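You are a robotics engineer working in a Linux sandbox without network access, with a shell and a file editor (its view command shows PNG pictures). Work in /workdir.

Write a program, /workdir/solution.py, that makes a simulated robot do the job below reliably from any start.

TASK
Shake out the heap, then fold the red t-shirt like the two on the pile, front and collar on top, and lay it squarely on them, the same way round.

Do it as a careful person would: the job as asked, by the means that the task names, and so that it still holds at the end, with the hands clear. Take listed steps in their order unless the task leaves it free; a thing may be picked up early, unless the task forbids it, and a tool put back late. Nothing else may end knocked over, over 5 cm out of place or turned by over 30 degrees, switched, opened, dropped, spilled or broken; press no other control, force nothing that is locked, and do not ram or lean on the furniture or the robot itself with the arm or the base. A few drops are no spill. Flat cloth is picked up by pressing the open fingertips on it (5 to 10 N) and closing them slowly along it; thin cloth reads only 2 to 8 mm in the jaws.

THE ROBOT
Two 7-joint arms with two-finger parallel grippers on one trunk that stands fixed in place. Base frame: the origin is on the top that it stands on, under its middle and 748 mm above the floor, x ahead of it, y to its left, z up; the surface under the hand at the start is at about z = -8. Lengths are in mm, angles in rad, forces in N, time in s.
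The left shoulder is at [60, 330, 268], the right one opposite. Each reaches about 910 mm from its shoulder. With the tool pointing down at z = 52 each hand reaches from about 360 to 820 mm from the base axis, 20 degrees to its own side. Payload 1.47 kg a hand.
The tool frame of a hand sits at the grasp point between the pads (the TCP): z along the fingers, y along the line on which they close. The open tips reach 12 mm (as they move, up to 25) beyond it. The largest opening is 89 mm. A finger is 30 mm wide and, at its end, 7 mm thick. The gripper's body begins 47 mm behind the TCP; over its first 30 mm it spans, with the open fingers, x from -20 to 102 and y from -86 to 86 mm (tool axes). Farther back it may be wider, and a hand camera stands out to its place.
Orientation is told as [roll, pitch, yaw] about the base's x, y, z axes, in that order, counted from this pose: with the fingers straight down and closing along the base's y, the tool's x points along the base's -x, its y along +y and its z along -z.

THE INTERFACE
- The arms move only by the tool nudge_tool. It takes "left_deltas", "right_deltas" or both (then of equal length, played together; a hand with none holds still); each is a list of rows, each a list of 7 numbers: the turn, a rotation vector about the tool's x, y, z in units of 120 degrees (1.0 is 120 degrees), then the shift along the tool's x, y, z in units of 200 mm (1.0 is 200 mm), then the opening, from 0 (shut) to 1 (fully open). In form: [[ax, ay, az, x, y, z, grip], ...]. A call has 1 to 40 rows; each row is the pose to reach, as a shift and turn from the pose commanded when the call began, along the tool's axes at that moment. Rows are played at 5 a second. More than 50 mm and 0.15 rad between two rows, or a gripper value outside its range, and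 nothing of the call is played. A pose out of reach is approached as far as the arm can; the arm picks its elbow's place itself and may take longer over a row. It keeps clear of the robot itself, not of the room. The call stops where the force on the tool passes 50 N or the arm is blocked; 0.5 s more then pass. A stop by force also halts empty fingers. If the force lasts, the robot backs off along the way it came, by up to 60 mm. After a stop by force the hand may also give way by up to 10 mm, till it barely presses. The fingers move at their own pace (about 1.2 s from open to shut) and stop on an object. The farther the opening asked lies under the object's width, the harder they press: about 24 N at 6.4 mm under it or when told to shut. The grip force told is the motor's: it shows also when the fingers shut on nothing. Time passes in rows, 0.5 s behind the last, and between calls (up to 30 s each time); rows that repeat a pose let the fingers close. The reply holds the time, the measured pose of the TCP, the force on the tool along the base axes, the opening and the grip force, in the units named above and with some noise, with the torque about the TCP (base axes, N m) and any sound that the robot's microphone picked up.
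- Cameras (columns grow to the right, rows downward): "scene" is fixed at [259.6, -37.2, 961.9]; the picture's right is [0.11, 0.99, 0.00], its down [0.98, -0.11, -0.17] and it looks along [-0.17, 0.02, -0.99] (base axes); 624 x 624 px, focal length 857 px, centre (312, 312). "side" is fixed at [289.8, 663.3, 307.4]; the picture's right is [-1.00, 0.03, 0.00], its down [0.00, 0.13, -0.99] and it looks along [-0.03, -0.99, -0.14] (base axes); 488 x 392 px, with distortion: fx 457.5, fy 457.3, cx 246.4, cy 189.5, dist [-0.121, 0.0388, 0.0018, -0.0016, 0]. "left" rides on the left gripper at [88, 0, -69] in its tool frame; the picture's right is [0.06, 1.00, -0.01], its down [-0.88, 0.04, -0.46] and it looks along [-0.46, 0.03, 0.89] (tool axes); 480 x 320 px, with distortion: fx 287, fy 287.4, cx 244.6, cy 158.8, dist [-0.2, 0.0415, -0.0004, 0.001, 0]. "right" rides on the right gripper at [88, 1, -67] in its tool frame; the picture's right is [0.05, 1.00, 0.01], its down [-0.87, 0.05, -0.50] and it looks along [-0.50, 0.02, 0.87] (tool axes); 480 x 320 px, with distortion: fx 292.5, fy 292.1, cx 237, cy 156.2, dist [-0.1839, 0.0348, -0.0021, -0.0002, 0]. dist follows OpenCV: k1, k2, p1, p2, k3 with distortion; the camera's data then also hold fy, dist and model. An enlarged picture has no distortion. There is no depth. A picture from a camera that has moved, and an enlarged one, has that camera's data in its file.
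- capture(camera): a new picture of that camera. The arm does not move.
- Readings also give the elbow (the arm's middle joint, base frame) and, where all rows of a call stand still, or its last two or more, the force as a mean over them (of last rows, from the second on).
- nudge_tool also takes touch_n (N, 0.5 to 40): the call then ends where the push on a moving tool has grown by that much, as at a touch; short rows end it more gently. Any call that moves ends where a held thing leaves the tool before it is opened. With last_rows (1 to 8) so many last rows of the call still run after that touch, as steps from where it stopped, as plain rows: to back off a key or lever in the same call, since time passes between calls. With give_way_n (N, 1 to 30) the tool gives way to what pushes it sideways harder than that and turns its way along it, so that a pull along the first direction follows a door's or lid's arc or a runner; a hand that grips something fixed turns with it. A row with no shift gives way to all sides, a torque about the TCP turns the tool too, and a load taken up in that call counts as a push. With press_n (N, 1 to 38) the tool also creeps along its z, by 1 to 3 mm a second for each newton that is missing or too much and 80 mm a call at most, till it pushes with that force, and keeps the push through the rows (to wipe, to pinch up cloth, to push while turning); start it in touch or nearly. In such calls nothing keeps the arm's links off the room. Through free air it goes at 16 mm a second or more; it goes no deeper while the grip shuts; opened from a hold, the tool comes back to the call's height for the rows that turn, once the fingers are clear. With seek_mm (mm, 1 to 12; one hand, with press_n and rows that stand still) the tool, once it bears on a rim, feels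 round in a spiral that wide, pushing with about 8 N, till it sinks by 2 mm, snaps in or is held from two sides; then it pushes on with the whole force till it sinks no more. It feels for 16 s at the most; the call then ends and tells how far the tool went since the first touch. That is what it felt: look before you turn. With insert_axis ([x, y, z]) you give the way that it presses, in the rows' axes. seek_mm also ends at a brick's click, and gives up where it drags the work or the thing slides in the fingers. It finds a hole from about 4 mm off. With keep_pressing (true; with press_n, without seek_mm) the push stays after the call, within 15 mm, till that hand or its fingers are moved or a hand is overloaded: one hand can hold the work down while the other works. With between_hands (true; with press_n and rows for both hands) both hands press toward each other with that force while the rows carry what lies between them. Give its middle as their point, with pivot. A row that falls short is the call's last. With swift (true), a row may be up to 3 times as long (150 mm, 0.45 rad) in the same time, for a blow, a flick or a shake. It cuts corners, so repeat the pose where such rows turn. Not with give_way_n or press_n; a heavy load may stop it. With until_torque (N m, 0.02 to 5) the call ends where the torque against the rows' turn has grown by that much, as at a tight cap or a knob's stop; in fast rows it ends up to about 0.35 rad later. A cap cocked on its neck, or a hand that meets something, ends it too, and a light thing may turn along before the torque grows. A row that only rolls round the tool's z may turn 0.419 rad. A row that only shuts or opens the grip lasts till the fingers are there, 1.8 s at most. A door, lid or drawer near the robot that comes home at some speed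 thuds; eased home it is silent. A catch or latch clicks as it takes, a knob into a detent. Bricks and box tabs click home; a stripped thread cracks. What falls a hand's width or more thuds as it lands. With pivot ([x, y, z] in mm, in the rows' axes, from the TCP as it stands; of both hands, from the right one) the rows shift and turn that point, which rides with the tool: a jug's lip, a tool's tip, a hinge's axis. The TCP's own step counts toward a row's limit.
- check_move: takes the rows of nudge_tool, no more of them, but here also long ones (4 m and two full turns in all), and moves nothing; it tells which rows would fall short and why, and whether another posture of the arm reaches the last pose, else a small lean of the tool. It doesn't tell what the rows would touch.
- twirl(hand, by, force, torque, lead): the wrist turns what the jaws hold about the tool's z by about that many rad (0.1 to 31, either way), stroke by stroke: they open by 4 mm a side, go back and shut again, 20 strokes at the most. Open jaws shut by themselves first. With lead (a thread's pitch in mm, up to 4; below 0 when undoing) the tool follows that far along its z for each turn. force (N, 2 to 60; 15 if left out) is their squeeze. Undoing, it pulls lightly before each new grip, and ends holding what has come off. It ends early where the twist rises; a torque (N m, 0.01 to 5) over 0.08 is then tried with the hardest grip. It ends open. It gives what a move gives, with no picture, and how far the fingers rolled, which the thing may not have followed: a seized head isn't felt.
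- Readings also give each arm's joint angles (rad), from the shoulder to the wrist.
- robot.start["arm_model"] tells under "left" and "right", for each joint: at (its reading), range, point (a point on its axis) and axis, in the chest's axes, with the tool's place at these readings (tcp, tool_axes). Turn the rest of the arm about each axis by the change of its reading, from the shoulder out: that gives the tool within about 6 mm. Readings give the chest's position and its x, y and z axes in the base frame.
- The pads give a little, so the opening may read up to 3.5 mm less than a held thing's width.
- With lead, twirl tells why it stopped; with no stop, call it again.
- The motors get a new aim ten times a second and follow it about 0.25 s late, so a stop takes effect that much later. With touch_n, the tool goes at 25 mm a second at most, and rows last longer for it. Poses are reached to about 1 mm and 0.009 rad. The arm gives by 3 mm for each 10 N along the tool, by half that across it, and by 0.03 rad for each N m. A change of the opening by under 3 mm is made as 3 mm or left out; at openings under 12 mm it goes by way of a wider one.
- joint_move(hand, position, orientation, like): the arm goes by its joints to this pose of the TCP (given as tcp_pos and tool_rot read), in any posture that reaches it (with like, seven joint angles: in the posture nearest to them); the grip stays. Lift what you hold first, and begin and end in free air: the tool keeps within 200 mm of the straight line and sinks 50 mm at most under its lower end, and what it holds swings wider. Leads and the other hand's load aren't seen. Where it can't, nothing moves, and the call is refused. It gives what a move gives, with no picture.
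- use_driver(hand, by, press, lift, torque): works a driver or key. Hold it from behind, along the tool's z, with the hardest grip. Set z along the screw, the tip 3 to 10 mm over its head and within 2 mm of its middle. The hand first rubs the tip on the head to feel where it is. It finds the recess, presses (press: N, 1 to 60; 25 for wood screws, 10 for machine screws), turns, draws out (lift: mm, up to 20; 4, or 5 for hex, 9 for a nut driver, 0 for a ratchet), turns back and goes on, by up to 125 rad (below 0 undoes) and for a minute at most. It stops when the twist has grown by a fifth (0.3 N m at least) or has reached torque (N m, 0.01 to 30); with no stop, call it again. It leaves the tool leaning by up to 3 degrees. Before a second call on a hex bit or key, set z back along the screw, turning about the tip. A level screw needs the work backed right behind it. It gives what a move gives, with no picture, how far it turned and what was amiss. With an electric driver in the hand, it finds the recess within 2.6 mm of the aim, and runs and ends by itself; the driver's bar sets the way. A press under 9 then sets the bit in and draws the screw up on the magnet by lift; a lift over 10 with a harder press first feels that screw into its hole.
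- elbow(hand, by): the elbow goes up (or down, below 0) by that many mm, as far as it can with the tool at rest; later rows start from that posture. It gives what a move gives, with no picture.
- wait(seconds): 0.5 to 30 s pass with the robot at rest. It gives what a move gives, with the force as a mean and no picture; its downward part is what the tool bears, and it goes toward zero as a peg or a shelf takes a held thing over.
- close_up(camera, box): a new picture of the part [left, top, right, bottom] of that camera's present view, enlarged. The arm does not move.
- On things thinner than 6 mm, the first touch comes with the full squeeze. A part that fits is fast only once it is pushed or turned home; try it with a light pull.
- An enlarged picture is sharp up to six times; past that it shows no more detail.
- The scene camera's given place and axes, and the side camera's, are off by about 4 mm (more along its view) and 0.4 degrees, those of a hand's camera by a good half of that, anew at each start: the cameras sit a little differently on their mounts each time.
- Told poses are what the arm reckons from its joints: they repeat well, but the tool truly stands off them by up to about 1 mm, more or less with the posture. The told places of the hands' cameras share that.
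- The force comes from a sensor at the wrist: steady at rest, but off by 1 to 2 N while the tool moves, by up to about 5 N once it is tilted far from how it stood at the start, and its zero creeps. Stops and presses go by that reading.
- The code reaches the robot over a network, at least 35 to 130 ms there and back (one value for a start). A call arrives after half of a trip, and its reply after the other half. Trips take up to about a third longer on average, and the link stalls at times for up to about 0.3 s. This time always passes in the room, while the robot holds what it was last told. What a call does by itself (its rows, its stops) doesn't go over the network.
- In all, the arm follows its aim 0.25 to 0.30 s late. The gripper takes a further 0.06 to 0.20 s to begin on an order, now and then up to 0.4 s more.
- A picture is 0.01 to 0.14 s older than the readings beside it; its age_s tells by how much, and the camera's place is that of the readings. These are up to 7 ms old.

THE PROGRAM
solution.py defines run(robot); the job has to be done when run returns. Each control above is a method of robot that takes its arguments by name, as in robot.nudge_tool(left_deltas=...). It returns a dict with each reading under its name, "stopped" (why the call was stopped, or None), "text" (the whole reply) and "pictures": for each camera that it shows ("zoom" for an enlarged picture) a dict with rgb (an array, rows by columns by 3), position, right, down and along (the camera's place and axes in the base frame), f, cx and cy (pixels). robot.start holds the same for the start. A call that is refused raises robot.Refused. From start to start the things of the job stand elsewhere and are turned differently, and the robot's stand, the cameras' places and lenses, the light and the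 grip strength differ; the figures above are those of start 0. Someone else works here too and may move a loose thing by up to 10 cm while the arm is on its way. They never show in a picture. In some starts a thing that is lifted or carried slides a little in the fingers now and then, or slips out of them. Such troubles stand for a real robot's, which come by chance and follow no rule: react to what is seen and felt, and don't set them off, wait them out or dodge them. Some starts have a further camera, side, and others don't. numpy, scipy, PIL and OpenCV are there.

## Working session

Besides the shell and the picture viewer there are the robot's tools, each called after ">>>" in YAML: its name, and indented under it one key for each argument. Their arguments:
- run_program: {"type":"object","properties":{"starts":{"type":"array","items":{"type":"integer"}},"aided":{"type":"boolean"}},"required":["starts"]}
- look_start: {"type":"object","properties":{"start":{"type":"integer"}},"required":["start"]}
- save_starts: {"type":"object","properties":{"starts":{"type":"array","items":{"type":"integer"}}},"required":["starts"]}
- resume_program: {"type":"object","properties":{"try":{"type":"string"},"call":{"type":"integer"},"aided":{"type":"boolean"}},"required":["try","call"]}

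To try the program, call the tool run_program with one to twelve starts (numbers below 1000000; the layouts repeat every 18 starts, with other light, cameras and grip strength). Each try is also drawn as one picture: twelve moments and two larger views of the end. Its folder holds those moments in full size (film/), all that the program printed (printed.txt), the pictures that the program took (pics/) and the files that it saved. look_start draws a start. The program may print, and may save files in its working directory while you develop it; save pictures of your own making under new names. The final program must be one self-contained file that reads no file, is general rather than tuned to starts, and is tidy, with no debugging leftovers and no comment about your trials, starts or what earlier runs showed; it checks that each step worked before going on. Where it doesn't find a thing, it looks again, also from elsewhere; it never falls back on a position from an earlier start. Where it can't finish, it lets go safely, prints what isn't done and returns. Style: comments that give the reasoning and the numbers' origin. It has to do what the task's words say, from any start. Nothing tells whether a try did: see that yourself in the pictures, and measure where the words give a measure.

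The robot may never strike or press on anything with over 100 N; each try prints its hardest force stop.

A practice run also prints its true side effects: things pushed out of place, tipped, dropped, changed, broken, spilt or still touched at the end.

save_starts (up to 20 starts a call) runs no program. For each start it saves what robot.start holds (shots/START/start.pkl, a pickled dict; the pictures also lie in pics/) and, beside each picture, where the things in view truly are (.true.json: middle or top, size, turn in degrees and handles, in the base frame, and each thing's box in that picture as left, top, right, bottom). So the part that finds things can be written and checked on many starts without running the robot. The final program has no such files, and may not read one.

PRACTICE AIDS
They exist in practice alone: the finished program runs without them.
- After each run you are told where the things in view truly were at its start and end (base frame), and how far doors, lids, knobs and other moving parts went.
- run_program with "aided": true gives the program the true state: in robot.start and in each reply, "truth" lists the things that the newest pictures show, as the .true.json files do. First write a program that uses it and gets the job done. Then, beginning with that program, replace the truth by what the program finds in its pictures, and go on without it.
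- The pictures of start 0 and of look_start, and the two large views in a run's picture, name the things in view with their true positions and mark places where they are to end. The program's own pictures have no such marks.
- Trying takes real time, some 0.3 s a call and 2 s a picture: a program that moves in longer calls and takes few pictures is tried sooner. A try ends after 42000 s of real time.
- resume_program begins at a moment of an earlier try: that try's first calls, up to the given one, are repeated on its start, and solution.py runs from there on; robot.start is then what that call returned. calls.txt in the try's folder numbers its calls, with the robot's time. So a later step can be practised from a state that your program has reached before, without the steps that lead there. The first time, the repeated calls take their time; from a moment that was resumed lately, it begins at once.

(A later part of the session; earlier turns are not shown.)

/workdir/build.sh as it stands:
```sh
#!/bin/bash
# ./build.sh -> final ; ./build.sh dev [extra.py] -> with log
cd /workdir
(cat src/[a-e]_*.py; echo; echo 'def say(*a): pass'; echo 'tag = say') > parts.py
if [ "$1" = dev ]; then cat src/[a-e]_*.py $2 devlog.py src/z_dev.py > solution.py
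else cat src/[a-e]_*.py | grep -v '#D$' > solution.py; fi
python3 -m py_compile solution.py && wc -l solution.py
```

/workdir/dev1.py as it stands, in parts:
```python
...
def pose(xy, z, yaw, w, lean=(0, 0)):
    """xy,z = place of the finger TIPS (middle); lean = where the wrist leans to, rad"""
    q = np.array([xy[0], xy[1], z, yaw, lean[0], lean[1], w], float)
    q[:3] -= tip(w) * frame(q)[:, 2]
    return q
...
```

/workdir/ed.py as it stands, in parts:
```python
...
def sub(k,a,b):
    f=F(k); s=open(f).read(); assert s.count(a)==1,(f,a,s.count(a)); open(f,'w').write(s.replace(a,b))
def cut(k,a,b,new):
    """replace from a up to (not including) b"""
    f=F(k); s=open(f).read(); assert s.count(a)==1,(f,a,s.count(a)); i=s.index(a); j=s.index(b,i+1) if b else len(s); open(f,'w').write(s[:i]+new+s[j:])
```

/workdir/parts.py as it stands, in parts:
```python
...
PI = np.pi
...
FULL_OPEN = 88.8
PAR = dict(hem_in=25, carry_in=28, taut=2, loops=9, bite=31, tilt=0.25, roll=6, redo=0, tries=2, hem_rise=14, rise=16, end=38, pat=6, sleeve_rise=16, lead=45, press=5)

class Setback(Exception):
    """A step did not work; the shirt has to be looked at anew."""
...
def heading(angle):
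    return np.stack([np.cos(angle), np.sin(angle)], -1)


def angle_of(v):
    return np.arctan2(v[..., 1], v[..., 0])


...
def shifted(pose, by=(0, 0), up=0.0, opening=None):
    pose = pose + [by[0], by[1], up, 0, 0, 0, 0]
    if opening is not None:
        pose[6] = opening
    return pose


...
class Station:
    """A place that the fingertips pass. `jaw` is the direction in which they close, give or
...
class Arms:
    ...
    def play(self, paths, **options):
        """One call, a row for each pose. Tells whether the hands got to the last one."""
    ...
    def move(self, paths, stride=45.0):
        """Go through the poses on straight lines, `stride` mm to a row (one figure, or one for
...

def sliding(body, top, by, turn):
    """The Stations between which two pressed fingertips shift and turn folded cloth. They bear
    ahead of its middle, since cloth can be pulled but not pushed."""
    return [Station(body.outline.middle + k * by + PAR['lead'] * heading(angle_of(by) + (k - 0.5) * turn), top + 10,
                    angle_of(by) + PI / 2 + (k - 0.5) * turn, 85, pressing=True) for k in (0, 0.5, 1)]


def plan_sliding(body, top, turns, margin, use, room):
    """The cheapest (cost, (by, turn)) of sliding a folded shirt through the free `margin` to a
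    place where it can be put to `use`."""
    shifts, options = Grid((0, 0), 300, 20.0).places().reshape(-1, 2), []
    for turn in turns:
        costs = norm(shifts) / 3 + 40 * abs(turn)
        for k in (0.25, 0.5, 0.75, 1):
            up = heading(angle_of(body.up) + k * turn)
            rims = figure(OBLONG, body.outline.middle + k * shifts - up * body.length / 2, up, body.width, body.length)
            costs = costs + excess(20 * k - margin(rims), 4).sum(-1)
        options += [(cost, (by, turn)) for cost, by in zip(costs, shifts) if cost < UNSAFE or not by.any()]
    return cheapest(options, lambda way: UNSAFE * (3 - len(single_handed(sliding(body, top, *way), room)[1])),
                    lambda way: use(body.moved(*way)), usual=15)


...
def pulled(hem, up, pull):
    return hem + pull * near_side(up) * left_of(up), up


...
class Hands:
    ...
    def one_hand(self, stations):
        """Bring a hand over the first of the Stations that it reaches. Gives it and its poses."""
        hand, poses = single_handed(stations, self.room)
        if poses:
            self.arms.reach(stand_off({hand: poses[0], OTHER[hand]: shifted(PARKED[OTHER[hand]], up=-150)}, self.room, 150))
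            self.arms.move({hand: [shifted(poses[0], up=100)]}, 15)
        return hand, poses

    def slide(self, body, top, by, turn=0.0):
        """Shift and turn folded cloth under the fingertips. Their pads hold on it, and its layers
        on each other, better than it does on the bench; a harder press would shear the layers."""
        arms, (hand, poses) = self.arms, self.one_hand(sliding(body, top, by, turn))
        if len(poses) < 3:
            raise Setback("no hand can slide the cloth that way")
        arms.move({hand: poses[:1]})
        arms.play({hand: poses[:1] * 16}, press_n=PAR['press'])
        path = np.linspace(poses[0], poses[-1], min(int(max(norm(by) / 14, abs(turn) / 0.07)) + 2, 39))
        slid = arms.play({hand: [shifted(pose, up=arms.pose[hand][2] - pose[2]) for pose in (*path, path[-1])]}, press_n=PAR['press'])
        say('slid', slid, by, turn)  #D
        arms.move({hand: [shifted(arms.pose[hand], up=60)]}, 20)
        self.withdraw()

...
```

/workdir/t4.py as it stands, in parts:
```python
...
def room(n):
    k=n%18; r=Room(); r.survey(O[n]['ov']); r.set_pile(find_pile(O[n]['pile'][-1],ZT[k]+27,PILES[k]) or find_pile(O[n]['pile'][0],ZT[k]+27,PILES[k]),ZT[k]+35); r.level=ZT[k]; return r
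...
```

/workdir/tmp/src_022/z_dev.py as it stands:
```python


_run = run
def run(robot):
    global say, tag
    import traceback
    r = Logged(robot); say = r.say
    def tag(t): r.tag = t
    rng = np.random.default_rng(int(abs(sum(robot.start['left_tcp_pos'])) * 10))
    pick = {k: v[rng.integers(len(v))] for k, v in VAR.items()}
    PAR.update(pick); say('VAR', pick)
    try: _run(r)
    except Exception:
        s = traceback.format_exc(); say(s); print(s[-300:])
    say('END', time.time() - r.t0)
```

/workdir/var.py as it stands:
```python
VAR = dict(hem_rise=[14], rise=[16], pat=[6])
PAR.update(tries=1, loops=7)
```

```bash
cd /workdir && cat sl2.py; cat devlog.py; cat lg.sh; cat fin.py; cat ed.py; ls runs | tail -30
```

```text
VAR = dict(hem_rise=[14])
K5 = [[418.5, 197.0, 273.2, 344.3, -188.2, 346.9, 272.3, 234.7], [354.4, 167.9, 321.3, 360.4, -153.0, 343.2, 252.4, 284.3], [371.9, 122.0, 316.9, 446.5, -246.8, 310.5, 270.4, 259.0], [442.7, 135.0, 276.4, 343.5, -186.5, 335.7, 302.5, 269.6], [417.3, 199.2, 264.5, 432.5, -165.1, 284.6, 268.8, 263.2], [427.3, 177.5, 282.9, 402.3, -228.8, 330.0, 268.8, 245.0], [378.1, 102.0, 312.0, 355.5, -164.0, 345.1, 269.6, 301.0], [438.3, 148.1, 266.0, 424.8, -182.8, 283.9, 254.7, 251.7], [363.4, 145.1, 365.8, 358.8, -158.0, 352.0, 256.9, 291.3], [429.6, 172.6, 304.5, 459.8, -247.0, 315.2, 307.2, 251.9], [359.2, 155.0, 362.5, 407.1, -220.3, 271.6, 238.4, 267.6], [378.6, 99.8, 333.1, 361.7, -150.5, 316.2, 269.2, 252.7]]
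def work(self):
    s = self.arms.robot.start; key = list(s['left_tcp_pos'])+list(s['right_tcp_pos'])+[s['pictures']['left']['f'],s['pictures']['right']['f']]
    press, lead, pace, jaw = [(10,45,14,0),(10,0,14,0),(10,-35,14,0),(20,0,14,0),(20,45,14,0),(10,0,45,0),(20,0,45,0),(5,0,45,0),(10,70,14,0),(10,0,14,1),(20,20,45,1),(32,20,25,0)][int(norm(np.array(K5) - key).argmin())]
    self.get_bearings(); room, arms = self.room, self.arms; home = room.pile; by = -150 * home.up
    hand, poses = self.hands.one_hand([Station(home.outline.middle + k * by + lead * unit(by), room.pile_top + 10, angle_of(by) + PI / 2 * (1 - jaw), 85, pressing=True) for k in (0, 1)])
    arms.move({hand: [poses[0], shifted(poses[0], up=-25)]}, [45, 12])
    arms.play({hand: [arms.pose[hand]] * 14}, press_n=press)
    path = np.linspace(poses[0], poses[-1], int(150 / pace) + 2)
    arms.play({hand: [shifted(pose, up=arms.pose[hand][2] - pose[2]) for pose in (*path, path[-1])]}, press_n=press)
    arms.move({hand: [shifted(arms.pose[hand], up=70)]}, 20); self.hands.withdraw()
    tag('there'); self.see_pile(home.moved(by)); p = room.pile
    print(press, lead, pace, jaw, 'went', round(dot(home.outline.middle - p.outline.middle, home.up)), round(p.width - home.width), round(p.length - home.length))
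Job.work = work
import time, pickle, sys
KEYS = [[317.5, 43.1, 369.3], [318.6, 35.2, 369.7], [530.5, 82.3, 351.5], [318.6, 32.6, 369.6], [388.0, 49.8, 293.1], [378.1, 100.6, 350.2], [383.2, 79.9, 311.7], [387.5, 56.4, 282.2], [383.7, 73.4, 337.6], [446.0, 124.6, 270.8], [317.5, 43.7, 369.5], [376.6, 109.9, 342.5]]
def variant(robot): return int(np.argmin(np.linalg.norm(np.array(KEYS) - robot.start['left_tcp_pos'], axis=1)))
class Logged:
    def __init__(s, robot):
        s.r = robot; s.start = robot.start; s.Refused = robot.Refused; s.t0 = time.time(); s.f = open('log.txt', 'w'); s.pics = []; s.tag = ''
        s.truth = {t['name']: t for t in robot.start.get('truth', [])}
        np.set_printoptions(precision=2, suppress=True, linewidth=200)
    def say(s, *a): print(*a, file=s.f, flush=True)
    def __getattr__(s, name):
        def call(**kw):
            f = sys._getframe(1); who = []
            while f and f.f_code.co_name != 'run': who.append(f.f_code.co_name); f = f.f_back
            who = '<'.join(w for w in who if w not in ('play', 'move', '<genexpr>', '<lambda>'))[:40]
            try: l = getattr(s.r, name)(**kw)
            except s.Refused as e:
                s.say('REFUSED', name, who, e); raise
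            s.truth.update({t['name']: t for t in l.get('truth', [])})
            if name == 'check_move': s.say('   check', who, l['text'][:260])
            elif l.get('pictures'):
                p = dict(next(iter(l['pictures'].values()))); p['tag'] = s.tag + '_' + kw['camera'] + ('Z' if name == 'close_up' else ''); p['truth'] = dict(s.truth); p['who'] = who
                t = s.truth.get('red t-shirt', {})
                s.say('   pic', len(s.pics), p['tag'], who, {k: t[k] for k in ('own_corners', 'neck', 'lies_open', 'top_z') if k in t})
                s.pics.append(p); pickle.dump(s.pics, open('pics.pkl', 'wb'))
            else:
                hs = [h for h in HANDS if h + '_deltas' in kw or kw.get('hand') == h]
                s.say(f"[{time.time()-s.t0:.0f}s t={l['t']:.1f}] {who}", (l['stopped'] or '')[:100], *[f"| {h[0]} {np.round(l[h+'_tcp_pos']).astype(int)} F{l[h+'_force']} w{l[h+'_gripper_width']} el{np.round(l[h+'_elbow']).astype(int)} j7 {l[h+'_joint angles'][6]:.1f}" for h in hs], *[x[:200] for x in l['text'].split('\n') if 'short' in x])
            return l
        return call
#!/bin/bash
# lg.sh run pattern : condensed log
grep -E "${2:-^(room|opening|span|spreading|plan|body|neck|folding|expect|REFUSED)|stopped|short}" /workdir/runs/$1/log.txt | sed -E 's/np.float64//g; s/array//g; s/([0-9]\.[0-9]{2})[0-9]+/\1/g; s/([0-9]{2})\.[0-9]*/\1/g; s/[()]//g; s/ +/ /g; s/, /,/g' | cut -c1-${3:-230}
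# fin.py RUNGLOBS [w] [cols] [tags]: packet/final views turned collar-up, with the pile's outline
import sys,pickle,glob,cv2,numpy as np
from parts import *; from mont import mont
w=int(sys.argv[2]) if len(sys.argv)>2 else 320; cols=int(sys.argv[3]) if len(sys.argv)>3 else 4
tags=(sys.argv[4] if len(sys.argv)>4 else 'final').split(',')
ims=[]
for d in sorted(sum((glob.glob(f'runs/{g}') for g in sys.argv[1].split(',')),[]),key=lambda d:(d[:8],int(d.split('start')[1].split('_')[0]))):
    P=pickle.load(open(d+'/pics.pkl','rb')); L=[l for l in open(d+'/log.txt') if l.startswith('room')]
    if not L: continue
    t=L[0].replace('[',' ').replace(']',' ').split(); lev=float(t[1]); mid=np.array([float(t[4]),float(t[5])]); top=float(t[9])
    pp=[p for p in P if p['who'].startswith('enlarge<pile') and not p['tag'].startswith('finb')][-1]
    ray=pp['along']+(240-pp['cx'])/pp['f']*pp['right']+(160-pp['cy'])/pp['f']*pp['down']; mid=(pp['position']+ray*(top-pp['position'][2])/ray[2])[:2]; pile=find_pile(pp,top-8,mid)
    for tg in tags:
        Q=[p for p in P if p['who'].startswith('enlarge<shirt') and p['tag'].startswith(tg)]
        pass
    for tg,p in [(tg,p) for p in P for tg in tags if p['who'].startswith('enlarge<shirt') and p['tag'].startswith(tg)]:
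        if tg.startswith('fin'): g=Grid(pile.outline.middle,150,300/(w-1),-pile.up); z=top+10
        else:
            z=lev+8; ray=p['along']+(240-p['cx'])/p['f']*p['right']+(160-p['cy'])/p['f']*p['down']; c=(p['position']+ray*(z-p['position'][2])/ray[2])[:2]
            h=150 if tg=='packet' else 260
            up=[l for l in open(d+'/log.txt') if l.startswith('expect')][-1].replace('[',' ').replace(']',' ').split(); up=unit(np.array([float(up[6]),float(up[7])]))
            g=Grid(c,h,2*h/(w-1),-up)
        im=g.view(p,z)[0]; im=np.ascontiguousarray(np.clip(im*min(2,235/np.percentile(im[w//3:2*w//3,w//3:2*w//3,0],90)),0,255).astype(np.uint8)[:,:,::-1]); im=cv2.resize(im,(w,w))
        if tg.startswith('fin'): cv2.polylines(im,[(((pile.outline.edge-g.origin)@g.axes.T/g.cell)[:,::-1]).round().astype(np.int32)],True,(0,255,0),1)
        cv2.putText(im,d.split('start')[1]+' '+tg,(3,14),0,.5,(255,255,255),1); ims.append(im)
cv2.imwrite('tmp/a.png',mont(ims,cols))
import glob
def F(k): return glob.glob(f'/workdir/src/{k}_*.py')[0]
def sub(k,a,b):
    f=F(k); s=open(f).read(); assert s.count(a)==1,(f,a,s.count(a)); open(f,'w').write(s.replace(a,b))
def cut(k,a,b,new):
    """replace from a up to (not including) b"""
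    f=F(k); s=open(f).read(); assert s.count(a)==1,(f,a,s.count(a)); i=s.index(a); j=s.index(b,i+1) if b else len(s); open(f,'w').write(s[:i]+new+s[j:])
022_start14
022_start15
022_start3
022_start4
022_start5
022_start7
023_start360
023_start361
023_start362
023_start366
023_start368
023_start369
023_start370
023_start371
023_start373
023_start376
023_start388
023_start391
025_start113
025_start131
025_start149
025_start167
025_start23
025_start311
025_start347
025_start41
025_start5
025_start59
025_start77
025_start95
```

```bash
cd /workdir && cat > /tmp/e.py <<'EOF'
from ed import *
cut('d','def sliding(','def plan_sliding','''def sliding(body, top, by, turn, room):
    """The Stations between which two pressed fingertips shift and turn folded cloth. A pile is
    stiff enough to be taken at its middle, but a single shirt has to be pulled."""
    lead = 45 if top < room.level + 24 else PAR['lead']
    return [Station(body.outline.middle + k * by + lead * heading(angle_of(by) + (k - 0.5) * turn), top + 10,
                    angle_of(by) + PI / 2 + (k - 0.5) * turn, 85, pressing=True) for k in (0, 0.5, 1)]


''')
sub('d','sliding(body, top, *way), room)[1]','sliding(body, top, *way, room), room)[1]')
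cut('e','''        arms, (hand, poses) = self.arms, self.one_hand(sliding''','''        path = np.linspace(poses[0], poses[-1], min(''','''        arms, (hand, poses) = self.arms, self.one_hand(sliding(body, top, by, turn, self.room))
        if len(poses) < 3:
            raise Setback("no hand can slide the cloth that way")
        # Folded cloth is half air, and the press would take long to creep through that.
        arms.move({hand: [poses[0], shifted(poses[0], up=-10 - 0.4 * (top - self.room.level))]}, [45, 12])
        arms.play({hand: [arms.pose[hand]] * 14}, press_n=PAR['press'])
''')
sub('a','lead=45, press=5','lead=0, press=10')
EOF
PYTHONPATH=. python3 /tmp/e.py && ./build.sh dev var.py && OMP_NUM_THREADS=1 timeout 500 python3 fake2.py 2>&1 | tail -5; grep -h '^room' runs/023*/log.txt | cut -c1-150
```

```text
2103 solution.py
   route right [3, 6, 6, 6, 9]
neckline 0.8948322226957156 -3
edges [-18.  20.  21.  10.] size 200 224 turn -3.0 over 10 rough 7.7 True
The red shirt lies folded on the pile.
39.17323017120361
room -7.458109763893972 667.9999999999999 pile [290.81 365.79] 59.58051575642273 178.64027149321265 220.5 22.0
room -0.05810976389397027 612.0 pile [ 369.94 -349.38] -174.45243778372472 178.75 218.5 28.0
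room -7.670025962307339 704.0 pile [313.34 461.82] 9.970108520799373 176.76923076923077 218.5 19.0
room -3.838858257845711 756.0 pile [267.48 139.78] -91.16531382454578 176.0 216.5 34.0
room -7.792217487791806 584.0 pile [ 292.67 -214.08] 173.86098123850758 178.1813186813187 218.5 26.0
room -2.4398351808217136 619.9999999999999 pile [ 177.66 -126.66] 100.07245973443737 178.4154135338346 218.5 30.0
room -3.5922174877918067 567.9999999999999 pile [150.93 161.33] 3.7481941302448916 178.7 219.5 31.0
room -4.422217467791807 720.0000000000001 pile [264.65  95.62] -4.470050209258667 178.83333333333331 219.5 23.0
room -4.273109797393943 668.0 pile [142.29 544.08] -11.646371976951425 178.60714285714286 219.5 31.0
room -0.2682652403063699 688.0 pile [382.23 203.82] 17.0058114536928 178.42857142857144 218.5 33.0
room -4.046169607372828 564.0 pile [153.38 157.1 ] 3.6467008525397837 178.23611111111111 219.5 30.0
room -4.046169607372821 664.0000000000001 pile [143.11 536.48] -11.955526814129758 177.47697368421052 217.5 30.0
```

>>> run_program:
  starts: [399,400,401,403,406,407,408,409,410,411,413,427]

```text
start 399: the program ran to its end; ended at 327 s after 153 calls; force stops 0; side effects: none; picture: runs/026_start399/film.png
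truly, at the start (base frame, mm): red t-shirt middle [327.0, -50.0, 29.0], its own corners (two of the hem, then the upper outer ends) [[251.0, -27.0, -2.0], [321.0, -45.0, -2.0], [339.0, -160.0, -2.0], [301.0, 41.0, -2.0]], the middle of its top edge [398.0, -100.0, 2.0], 20% lying open; folded yellow t-shirt middle [371.0, 284.0, 27.0]; red banana plug middle [381.0, -450.0, 3.0], turned -76.0 degrees; folded blue t-shirt middle [375.0, 291.0, 7.0]; red banana plug middle [387.0, -476.0, 3.0], turned -71.0 degrees; red patch lead middle [290.0, -492.0, 0.0]; blue banana plug middle [388.0, -532.0, 3.0], turned -88.0 degrees; blue patch lead middle [291.0, -564.0, 0.0]
truly, at the end (base frame, mm): red t-shirt middle [366.0, 287.0, 39.0], its own corners (two of the hem, then the upper outer ends) [[462.0, 349.0, 44.0], [471.0, 265.0, 38.0], [407.0, 234.0, 43.0], [361.0, 330.0, 39.0]], the middle of its top edge [469.0, 296.0, 37.0], 25% lying open; folded yellow t-shirt middle [370.0, 285.0, 21.0]; folded blue t-shirt middle [375.0, 291.0, 5.0]; door bolt middle [667.0, 630.0, 477.0], slid to 0.0 (shut 0.0, open 40.0); red patch lead middle [290.0, -492.0, 0.0]; blue patch lead middle [291.0, -564.0, 0.0]; red banana plug middle [387.0, -476.0, 3.0], turned -71.0 degrees; red banana plug middle [381.0, -450.0, 3.0], turned -76.0 degrees; blue banana plug middle [388.0, -532.0, 3.0], turned -88.0 degrees; blue banana plug middle [390.0, -590.0, 3.0], turned -88.0 degrees
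truly, parts that move: door bolt slides from 0 (shut) to 40 (open) mm: 0 at the start, 0 to 0 on the way, 0 at the end
edges [ 6. -6.  5. -6.] size 174 220 turn 1.0 over 5 rough 6.3 True
The red shirt lies folded on the pile.

start 400: the program ran to its end; ended at 325 s after 161 calls; force stops 0; side effects: none; picture: runs/026_start400/film.png
truly, at the start (base frame, mm): red t-shirt middle [355.0, -35.0, 22.0], its own corners (two of the hem, then the upper outer ends) [[285.0, -72.0, -8.0], [347.0, -35.0, -8.0], [441.0, -104.0, -8.0], [272.0, 12.0, -8.0]], the middle of its top edge [440.0, -20.0, -4.0], 20% lying open; folded yellow t-shirt middle [354.0, 171.0, 20.0]; folded blue t-shirt middle [358.0, 178.0, 0.0]; red banana plug middle [334.0, -396.0, -4.0], turned -42.0 degrees; red banana plug middle [357.0, -442.0, -4.0], turned -24.0 degrees; blue banana plug middle [382.0, -532.0, -4.0], turned -89.0 degrees; red patch lead middle [275.0, -485.0, -7.0]
truly, at the end (base frame, mm): red t-shirt middle [343.0, 175.0, 32.0], its own corners (two of the hem, then the upper outer ends) [[433.0, 220.0, 32.0], [430.0, 157.0, 29.0], [372.0, 121.0, 33.0], [375.0, 211.0, 34.0]], the middle of its top edge [463.0, 193.0, 33.0], 26% lying open; folded yellow t-shirt middle [353.0, 172.0, 14.0]; folded blue t-shirt middle [358.0, 178.0, -2.0]; red patch lead middle [275.0, -485.0, -7.0]; blue patch lead middle [284.0, -564.0, -7.0]; red banana plug middle [357.0, -442.0, -4.0], turned -24.0 degrees; red banana plug middle [334.0, -396.0, -4.0], turned -42.0 degrees; blue banana plug middle [382.0, -532.0, -4.0], turned -89.0 degrees; blue banana plug middle [383.0, -590.0, -4.0], turned -89.0 degrees
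edges [13.  4.  7. -8.] size 171 228 turn 1.0 over 7 rough 7.9 True
The red shirt lies folded on the pile.

start 401: the program ran to its end; ended at 418 s after 211 calls; force stops 0; side effects: none; picture: runs/026_start401/film.png
truly, at the start (base frame, mm): red t-shirt middle [367.0, 34.0, 31.0], its own corners (two of the hem, then the upper outer ends) [[289.0, 52.0, 1.0], [361.0, 39.0, 1.0], [385.0, -75.0, 0.0], [336.0, 123.0, 0.0]], the middle of its top edge [440.0, -13.0, 5.0], 21% lying open; folded yellow t-shirt middle [419.0, 327.0, 29.0]; red banana plug middle [352.0, -314.0, 5.0], turned -99.0 degrees; folded blue t-shirt middle [428.0, 329.0, 9.0]; red patch lead middle [234.0, -328.0, 2.0]; red banana plug middle [302.0, -393.0, 5.0], turned -100.0 degrees
truly, at the end (base frame, mm): red t-shirt middle [412.0, 332.0, 39.0], its own corners (two of the hem, then the upper outer ends) [[503.0, 316.0, 40.0], [478.0, 259.0, 40.0], [430.0, 260.0, 45.0], [463.0, 298.0, 41.0]], the middle of its top edge [501.0, 268.0, 41.0], 27% lying open; folded yellow t-shirt middle [419.0, 327.0, 23.0]; folded blue t-shirt middle [428.0, 329.0, 7.0]; blue patch lead middle [228.0, -497.0, 2.0]; red banana plug middle [302.0, -393.0, 5.0], turned -100.0 degrees; red patch lead middle [234.0, -328.0, 2.0]
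edges [1. 0. 9. 4.] size 185 220 turn 0.0 over 5 rough 8.5 True
The red shirt lies folded on the pile.

start 403: the program ran to its end; ended at 360 s after 160 calls; force stops 0; side effects: none; picture: runs/026_start403/film.png
truly, at the start (base frame, mm): red t-shirt middle [328.0, -42.0, 29.0], its own corners (two of the hem, then the upper outer ends) [[251.0, -61.0, -1.0], [321.0, -40.0, -1.0], [394.0, -131.0, -2.0], [260.0, 24.0, -2.0]], the middle of its top edge [415.0, -50.0, 2.0], 20% lying open; red banana plug middle [389.0, -391.0, 3.0], turned -101.0 degrees; red banana plug middle [356.0, -409.0, 3.0], turned -77.0 degrees; red patch lead middle [277.0, -391.0, 0.0]; blue banana plug middle [405.0, -465.0, 3.0], turned -75.0 degrees; folded yellow t-shirt middle [294.0, 311.0, 27.0]; folded blue t-shirt middle [299.0, 318.0, 7.0]; blue banana plug middle [413.0, -526.0, 3.0], turned -112.0 degrees; blue patch lead middle [315.0, -512.0, 0.0]
truly, at the end (base frame, mm): red t-shirt middle [286.0, 316.0, 39.0], its own corners (two of the hem, then the upper outer ends) [[372.0, 345.0, 39.0], [372.0, 302.0, 34.0], [340.0, 265.0, 42.0], [317.0, 364.0, 39.0]], the middle of its top edge [397.0, 331.0, 38.0], 25% lying open; folded yellow t-shirt middle [292.0, 312.0, 21.0]; folded blue t-shirt middle [299.0, 318.0, 5.0]; blue patch lead middle [315.0, -512.0, 0.0]; red patch lead middle [277.0, -391.0, 0.0]; red banana plug middle [356.0, -409.0, 3.0], turned -77.0 degrees; blue banana plug middle [405.0, -465.0, 3.0], turned -75.0 degrees; blue banana plug middle [413.0, -526.0, 3.0], turned -112.0 degrees; red banana plug middle [389.0, -391.0, 3.0], turned -101.0 degrees
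edges [ 11.   1.   4. -10.] size 168 228 turn 4.0 over 3 rough 5.9 True
The red shirt lies folded on the pile.

start 406: the program ran to its end; ended at 615 s after 224 calls; force stops 0; side effects: tp red1 a was pushed out of place; tp red1 lead was pushed out of place; picture: runs/026_start406/film.png
truly, at the start (base frame, mm): red t-shirt middle [178.0, -176.0, 28.0], its own corners (two of the hem, then the upper outer ends) [[102.0, -198.0, -3.0], [171.0, -174.0, -3.0], [249.0, -261.0, -3.0], [107.0, -113.0, -3.0]], the middle of its top edge [265.0, -179.0, 1.0], 20% lying open; blue banana plug middle [271.0, -560.0, 2.0], turned -40.0 degrees; red banana plug middle [262.0, -413.0, 2.0], turned -72.0 degrees; blue banana plug middle [216.0, -597.0, 2.0], turned -20.0 degrees; wiring chart middle [560.0, -751.0, 129.0], turned -83.0 degrees; red banana plug middle [194.0, -545.0, 2.0], turned -102.0 degrees; blue patch lead middle [183.0, -646.0, -1.0]; red patch lead middle [140.0, -463.0, -1.0]
truly, at the end (base frame, mm): red t-shirt middle [147.0, 167.0, 39.0], its own corners (two of the hem, then the upper outer ends) [[236.0, 235.0, 40.0], [235.0, 102.0, 38.0], [178.0, 102.0, 41.0], [152.0, 259.0, 56.0]], the middle of its top edge [270.0, 173.0, 37.0], 27% lying open; folded yellow t-shirt middle [154.0, 159.0, 20.0]; red banana plug middle [213.0, -506.0, 2.0], turned -157.0 degrees; folded blue t-shirt middle [161.0, 165.0, 4.0]; blue banana plug middle [271.0, -560.0, 2.0], turned -40.0 degrees; blue banana plug middle [216.0, -597.0, 2.0], turned -20.0 degrees; red patch lead middle [208.0, -373.0, -1.0]; blue patch lead middle [183.0, -646.0, -1.0]; red banana plug middle [335.0, -344.0, 2.0], turned -112.0 degrees
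edges [16. -0. 16.  3.] size 180 234 turn -3.0 over 9 rough 16.2 True
The red shirt lies folded on the pile.

start 407: the program ran to its end; ended at 377 s after 166 calls; force stops 0; side effects: none; picture: runs/026_start407/film.png
truly, at the start (base frame, mm): red t-shirt middle [363.0, -182.0, 27.0], its own corners (two of the hem, then the upper outer ends) [[285.0, -192.0, -3.0], [357.0, -179.0, -3.0], [419.0, -278.0, -3.0], [304.0, -109.0, -3.0]], the middle of its top edge [448.0, -200.0, 1.0], 20% lying open; blue banana plug middle [358.0, -558.0, 1.0], turned -80.0 degrees; red banana plug middle [318.0, -507.0, 1.0], turned -82.0 degrees; red banana plug middle [322.0, -450.0, 1.0], turned -88.0 degrees; blue banana plug middle [340.0, -622.0, 1.0], turned -87.0 degrees; folded yellow t-shirt middle [269.0, 92.0, 25.0]; folded blue t-shirt middle [275.0, 98.0, 5.0]; blue patch lead middle [251.0, -594.0, -2.0]; red patch lead middle [222.0, -485.0, -2.0]; wiring chart middle [594.0, -816.0, 128.0], turned -92.0 degrees
truly, at the end (base frame, mm): red t-shirt middle [257.0, 97.0, 37.0], its own corners (two of the hem, then the upper outer ends) [[348.0, 125.0, 35.0], [324.0, 51.0, 28.0], [299.0, 34.0, 35.0], [305.0, 119.0, 35.0]], the middle of its top edge [377.0, 89.0, 38.0], 27% lying open; folded yellow t-shirt middle [267.0, 93.0, 19.0]; folded blue t-shirt middle [275.0, 98.0, 3.0]; red patch lead middle [222.0, -485.0, -2.0]; red banana plug middle [318.0, -507.0, 1.0], turned -82.0 degrees; red banana plug middle [322.0, -450.0, 1.0], turned -88.0 degrees; blue patch lead middle [251.0, -594.0, -2.0]; blue banana plug middle [358.0, -558.0, 1.0], turned -80.0 degrees; blue banana plug middle [340.0, -622.0, 1.0], turned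 -87.0 degrees
truly, parts that move: door bolt slides from 0 (shut) to 40 (open) mm: 0 at the start, 0 to 0 on the way, 0 at the end
edges [12.  8.  4.  2.] size 178 238 turn 3.0 over 4 rough 10.3 True
The red shirt lies folded on the pile.

start 408: the program ran to its end; ended at 299 s after 156 calls; force stops 0; side effects: none; picture: runs/026_start408/film.png
truly, at the start (base frame, mm): red t-shirt middle [386.0, -13.0, 25.0], its own corners (two of the hem, then the upper outer ends) [[308.0, -27.0, -6.0], [379.0, -10.0, -6.0], [447.0, -105.0, -6.0], [323.0, 57.0, -6.0]], the middle of its top edge [472.0, -26.0, -2.0], 21% lying open; folded yellow t-shirt middle [376.0, 313.0, 23.0]; folded blue t-shirt middle [376.0, 321.0, 3.0]; red banana plug middle [460.0, -278.0, -1.0], turned -84.0 degrees; red patch lead middle [369.0, -322.0, -4.0]; red banana plug middle [471.0, -330.0, -1.0], turned -75.0 degrees
truly, at the end (base frame, mm): red t-shirt middle [363.0, 311.0, 34.0], its own corners (two of the hem, then the upper outer ends) [[424.0, 398.0, 39.0], [476.0, 345.0, 36.0], [412.0, 301.0, 31.0], [333.0, 369.0, 35.0]], the middle of its top edge [436.0, 389.0, 42.0], 26% lying open; folded yellow t-shirt middle [376.0, 312.0, 17.0]; folded blue t-shirt middle [376.0, 321.0, 1.0]; blue patch lead middle [371.0, -445.0, -4.0]
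truly, parts that move: door bolt slides from 0 (shut) to 40 (open) mm: 0 at the start, 0 to 0 on the way, 0 at the end
edges [10.  8. 14. -5.] size 177 228 turn 4.0 over 8 rough 8.3 True
The red shirt lies folded on the pile.

start 409: the program ran to its end; ended at 344 s after 141 calls; force stops 1, the hardest at 50 N; side effects: none; picture: runs/026_start409/film.png
truly, at the start (base frame, mm): red t-shirt middle [290.0, 210.0, 27.0], its own corners (two of the hem, then the upper outer ends) [[212.0, 197.0, -3.0], [283.0, 213.0, -3.0], [350.0, 118.0, -3.0], [227.0, 280.0, -3.0]], the middle of its top edge [376.0, 197.0, 1.0], 21% lying open; folded yellow t-shirt middle [148.0, 537.0, 25.0]; folded blue t-shirt middle [155.0, 542.0, 5.0]; red banana plug middle [280.0, -93.0, 1.0], turned -89.0 degrees; red banana plug middle [269.0, -115.0, 1.0], turned -98.0 degrees; blue banana plug middle [329.0, -169.0, 1.0], turned -75.0 degrees; red patch lead middle [179.0, -100.0, 0.0]
truly, at the end (base frame, mm): red t-shirt middle [357.0, 115.0, 2.0], its own corners (two of the hem, then the upper outer ends) [[557.0, 219.0, 14.0], [600.0, 34.0, -3.0], [304.0, -54.0, 5.0], [242.0, 165.0, 11.0]], the middle of its top edge [160.0, 104.0, -3.0], 73% lying open; folded yellow t-shirt middle [144.0, 536.0, 23.0]; folded blue t-shirt middle [146.0, 542.0, 4.0]
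Setback: stopped in row 3 (right hand): the force on the tool passed its limit at 50 N (the readings are from after the stop); the commanded pose is now the measured one.
The job is not done: the shirt is not on the pile.

start 410: the program ran to its end; ended at 351 s after 164 calls; force stops 0; side effects: none; picture: runs/026_start410/film.png
truly, at the start (base frame, mm): red t-shirt middle [337.0, 6.0, 22.0], its own corners (two of the hem, then the upper outer ends) [[259.0, -6.0, -8.0], [330.0, 9.0, -8.0], [395.0, -89.0, -8.0], [276.0, 78.0, -8.0]], the middle of its top edge [423.0, -10.0, -4.0], 21% lying open; folded yellow t-shirt middle [317.0, 232.0, 20.0]; folded blue t-shirt middle [317.0, 240.0, 0.0]; red banana plug middle [322.0, -315.0, -4.0], turned -82.0 degrees; red banana plug middle [304.0, -403.0, -4.0], turned -90.0 degrees; red patch lead middle [215.0, -359.0, -7.0]; blue banana plug middle [284.0, -491.0, -4.0], turned -97.0 degrees
truly, at the end (base frame, mm): red t-shirt middle [298.0, 221.0, 34.0], its own corners (two of the hem, then the upper outer ends) [[353.0, 328.0, 34.0], [384.0, 264.0, 32.0], [313.0, 220.0, 27.0], [317.0, 204.0, 39.0]], the middle of its top edge [375.0, 302.0, 32.0], 25% lying open; folded yellow t-shirt middle [317.0, 232.0, 15.0]; folded blue t-shirt middle [317.0, 240.0, -2.0]; blue banana plug middle [284.0, -491.0, -4.0], turned -97.0 degrees; blue banana plug middle [277.0, -549.0, -4.0], turned -97.0 degrees; blue patch lead middle [182.0, -509.0, -7.0]; red banana plug middle [303.0, -403.0, -4.0], turned -92.0 degrees; red patch lead middle [206.0, -359.0, -7.0]
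edges [-2. 15.  7. -5.] size 167 226 turn 1.0 over 9 rough 8.0 True
The red shirt lies folded on the pile.

start 411: the program ran to its end; ended at 456 s after 201 calls; force stops 0; side effects: none; picture: runs/026_start411/film.png
truly, at the start (base frame, mm): red t-shirt middle [275.0, -99.0, 30.0], its own corners (two of the hem, then the upper outer ends) [[196.0, -91.0, -1.0], [269.0, -94.0, -1.0], [309.0, -204.0, -1.0], [232.0, -14.0, -1.0]], the middle of its top edge [354.0, -133.0, 3.0], 21% lying open; red banana plug middle [302.0, -404.0, 3.0], turned -59.0 degrees; folded yellow t-shirt middle [341.0, 303.0, 28.0]; folded blue t-shirt middle [346.0, 309.0, 8.0]; red banana plug middle [291.0, -511.0, 4.0], turned -73.0 degrees; red patch lead middle [203.0, -473.0, 0.0]; blue banana plug middle [293.0, -533.0, 3.0], turned -83.0 degrees
truly, at the end (base frame, mm): red t-shirt middle [320.0, 305.0, 42.0], its own corners (two of the hem, then the upper outer ends) [[428.0, 322.0, 44.0], [416.0, 284.0, 44.0], [322.0, 259.0, 36.0], [335.0, 344.0, 40.0]], the middle of its top edge [431.0, 315.0, 50.0], 24% lying open; folded yellow t-shirt middle [340.0, 303.0, 22.0]; folded blue t-shirt middle [346.0, 309.0, 6.0]; red banana plug middle [291.0, -511.0, 4.0], turned -73.0 degrees; red patch lead middle [203.0, -473.0, 0.0]; blue patch lead middle [182.0, -571.0, 0.0]; red banana plug middle [302.0, -404.0, 3.0], turned -59.0 degrees
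truly, parts that move: door bolt slides from 0 (shut) to 40 (open) mm: 0 at the start, 0 to 0 on the way, 0 at the end
edges [ -5.  11.   1. -10.] size 166 220 turn 3.0 over 3 rough 4.7 True
The red shirt lies folded on the pile.

start 413: the program ran to its end; ended at 368 s after 166 calls; force stops 0; side effects: none; picture: runs/026_start413/film.png
truly, at the start (base frame, mm): red t-shirt middle [269.0, -62.0, 24.0], its own corners (two of the hem, then the upper outer ends) [[190.0, -56.0, -7.0], [263.0, -58.0, -7.0], [305.0, -167.0, -7.0], [225.0, 21.0, -7.0]], the middle of its top edge [350.0, -96.0, -3.0], 21% lying open; folded yellow t-shirt middle [341.0, 252.0, 22.0]; folded blue t-shirt middle [349.0, 249.0, 2.0]; red banana plug middle [300.0, -354.0, -2.0], turned -80.0 degrees; red banana plug middle [351.0, -381.0, -2.0], turned -56.0 degrees; red patch lead middle [242.0, -414.0, -5.0]
truly, at the end (base frame, mm): red t-shirt middle [331.0, 273.0, 33.0], its own corners (two of the hem, then the upper outer ends) [[408.0, 205.0, 32.0], [329.0, 168.0, 31.0], [313.0, 216.0, 28.0], [370.0, 276.0, 36.0]], the middle of its top edge [395.0, 184.0, 33.0], 25% lying open; folded yellow t-shirt middle [340.0, 254.0, 16.0]; folded blue t-shirt middle [349.0, 250.0, 0.0]; blue banana plug middle [299.0, -481.0, -2.0], turned -70.0 degrees; blue patch lead middle [210.0, -543.0, -5.0]; blue banana plug middle [304.0, -546.0, -2.0], turned -52.0 degrees; red patch lead middle [242.0, -414.0, -5.0]; red banana plug middle [300.0, -354.0, -2.0], turned -80.0 degrees; red banana plug middle [351.0, -381.0, -2.0], turned -56.0 degrees
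edges [-2. 19.  2. -2.] size 170 230 turn 3.0 over 9 rough 7.8 True
The red shirt lies folded on the pile.

start 427: the program ran to its end; ended at 711 s after 243 calls; force stops 0; side effects: none; picture: runs/026_start427/film.png
truly, at the start (base frame, mm): red t-shirt middle [290.0, 210.0, 27.0], its own corners (two of the hem, then the upper outer ends) [[212.0, 197.0, -3.0], [283.0, 213.0, -3.0], [350.0, 118.0, -3.0], [227.0, 280.0, -3.0]], the middle of its top edge [376.0, 197.0, 1.0], 21% lying open; red banana plug middle [280.0, -93.0, 1.0], turned -89.0 degrees; blue banana plug middle [329.0, -169.0, 1.0], turned -75.0 degrees; red banana plug middle [269.0, -115.0, 1.0], turned -98.0 degrees; folded yellow t-shirt middle [148.0, 537.0, 25.0]; folded blue t-shirt middle [155.0, 542.0, 5.0]; blue banana plug middle [336.0, -245.0, 1.0], turned -119.0 degrees; red patch lead middle [179.0, -100.0, 0.0]; blue patch lead middle [239.0, -216.0, -2.0]
truly, at the end (base frame, mm): red t-shirt middle [345.0, 149.0, 1.0], its own corners (two of the hem, then the upper outer ends) [[591.0, 35.0, -3.0], [540.0, 350.0, 5.0], [229.0, 332.0, 3.0], [310.0, -70.0, -2.0]], the middle of its top edge [148.0, 112.0, -3.0], 93% lying open; folded yellow t-shirt middle [153.0, 532.0, 23.0]; folded blue t-shirt middle [155.0, 539.0, 4.0]
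Trying again: the shirt slipped out of the fingers.
The job is not done: the shirt would not lie flat.
```

```bash
cd /workdir; python3 fin.py '026_*' 380 4 final
```

```text
(no output)
```

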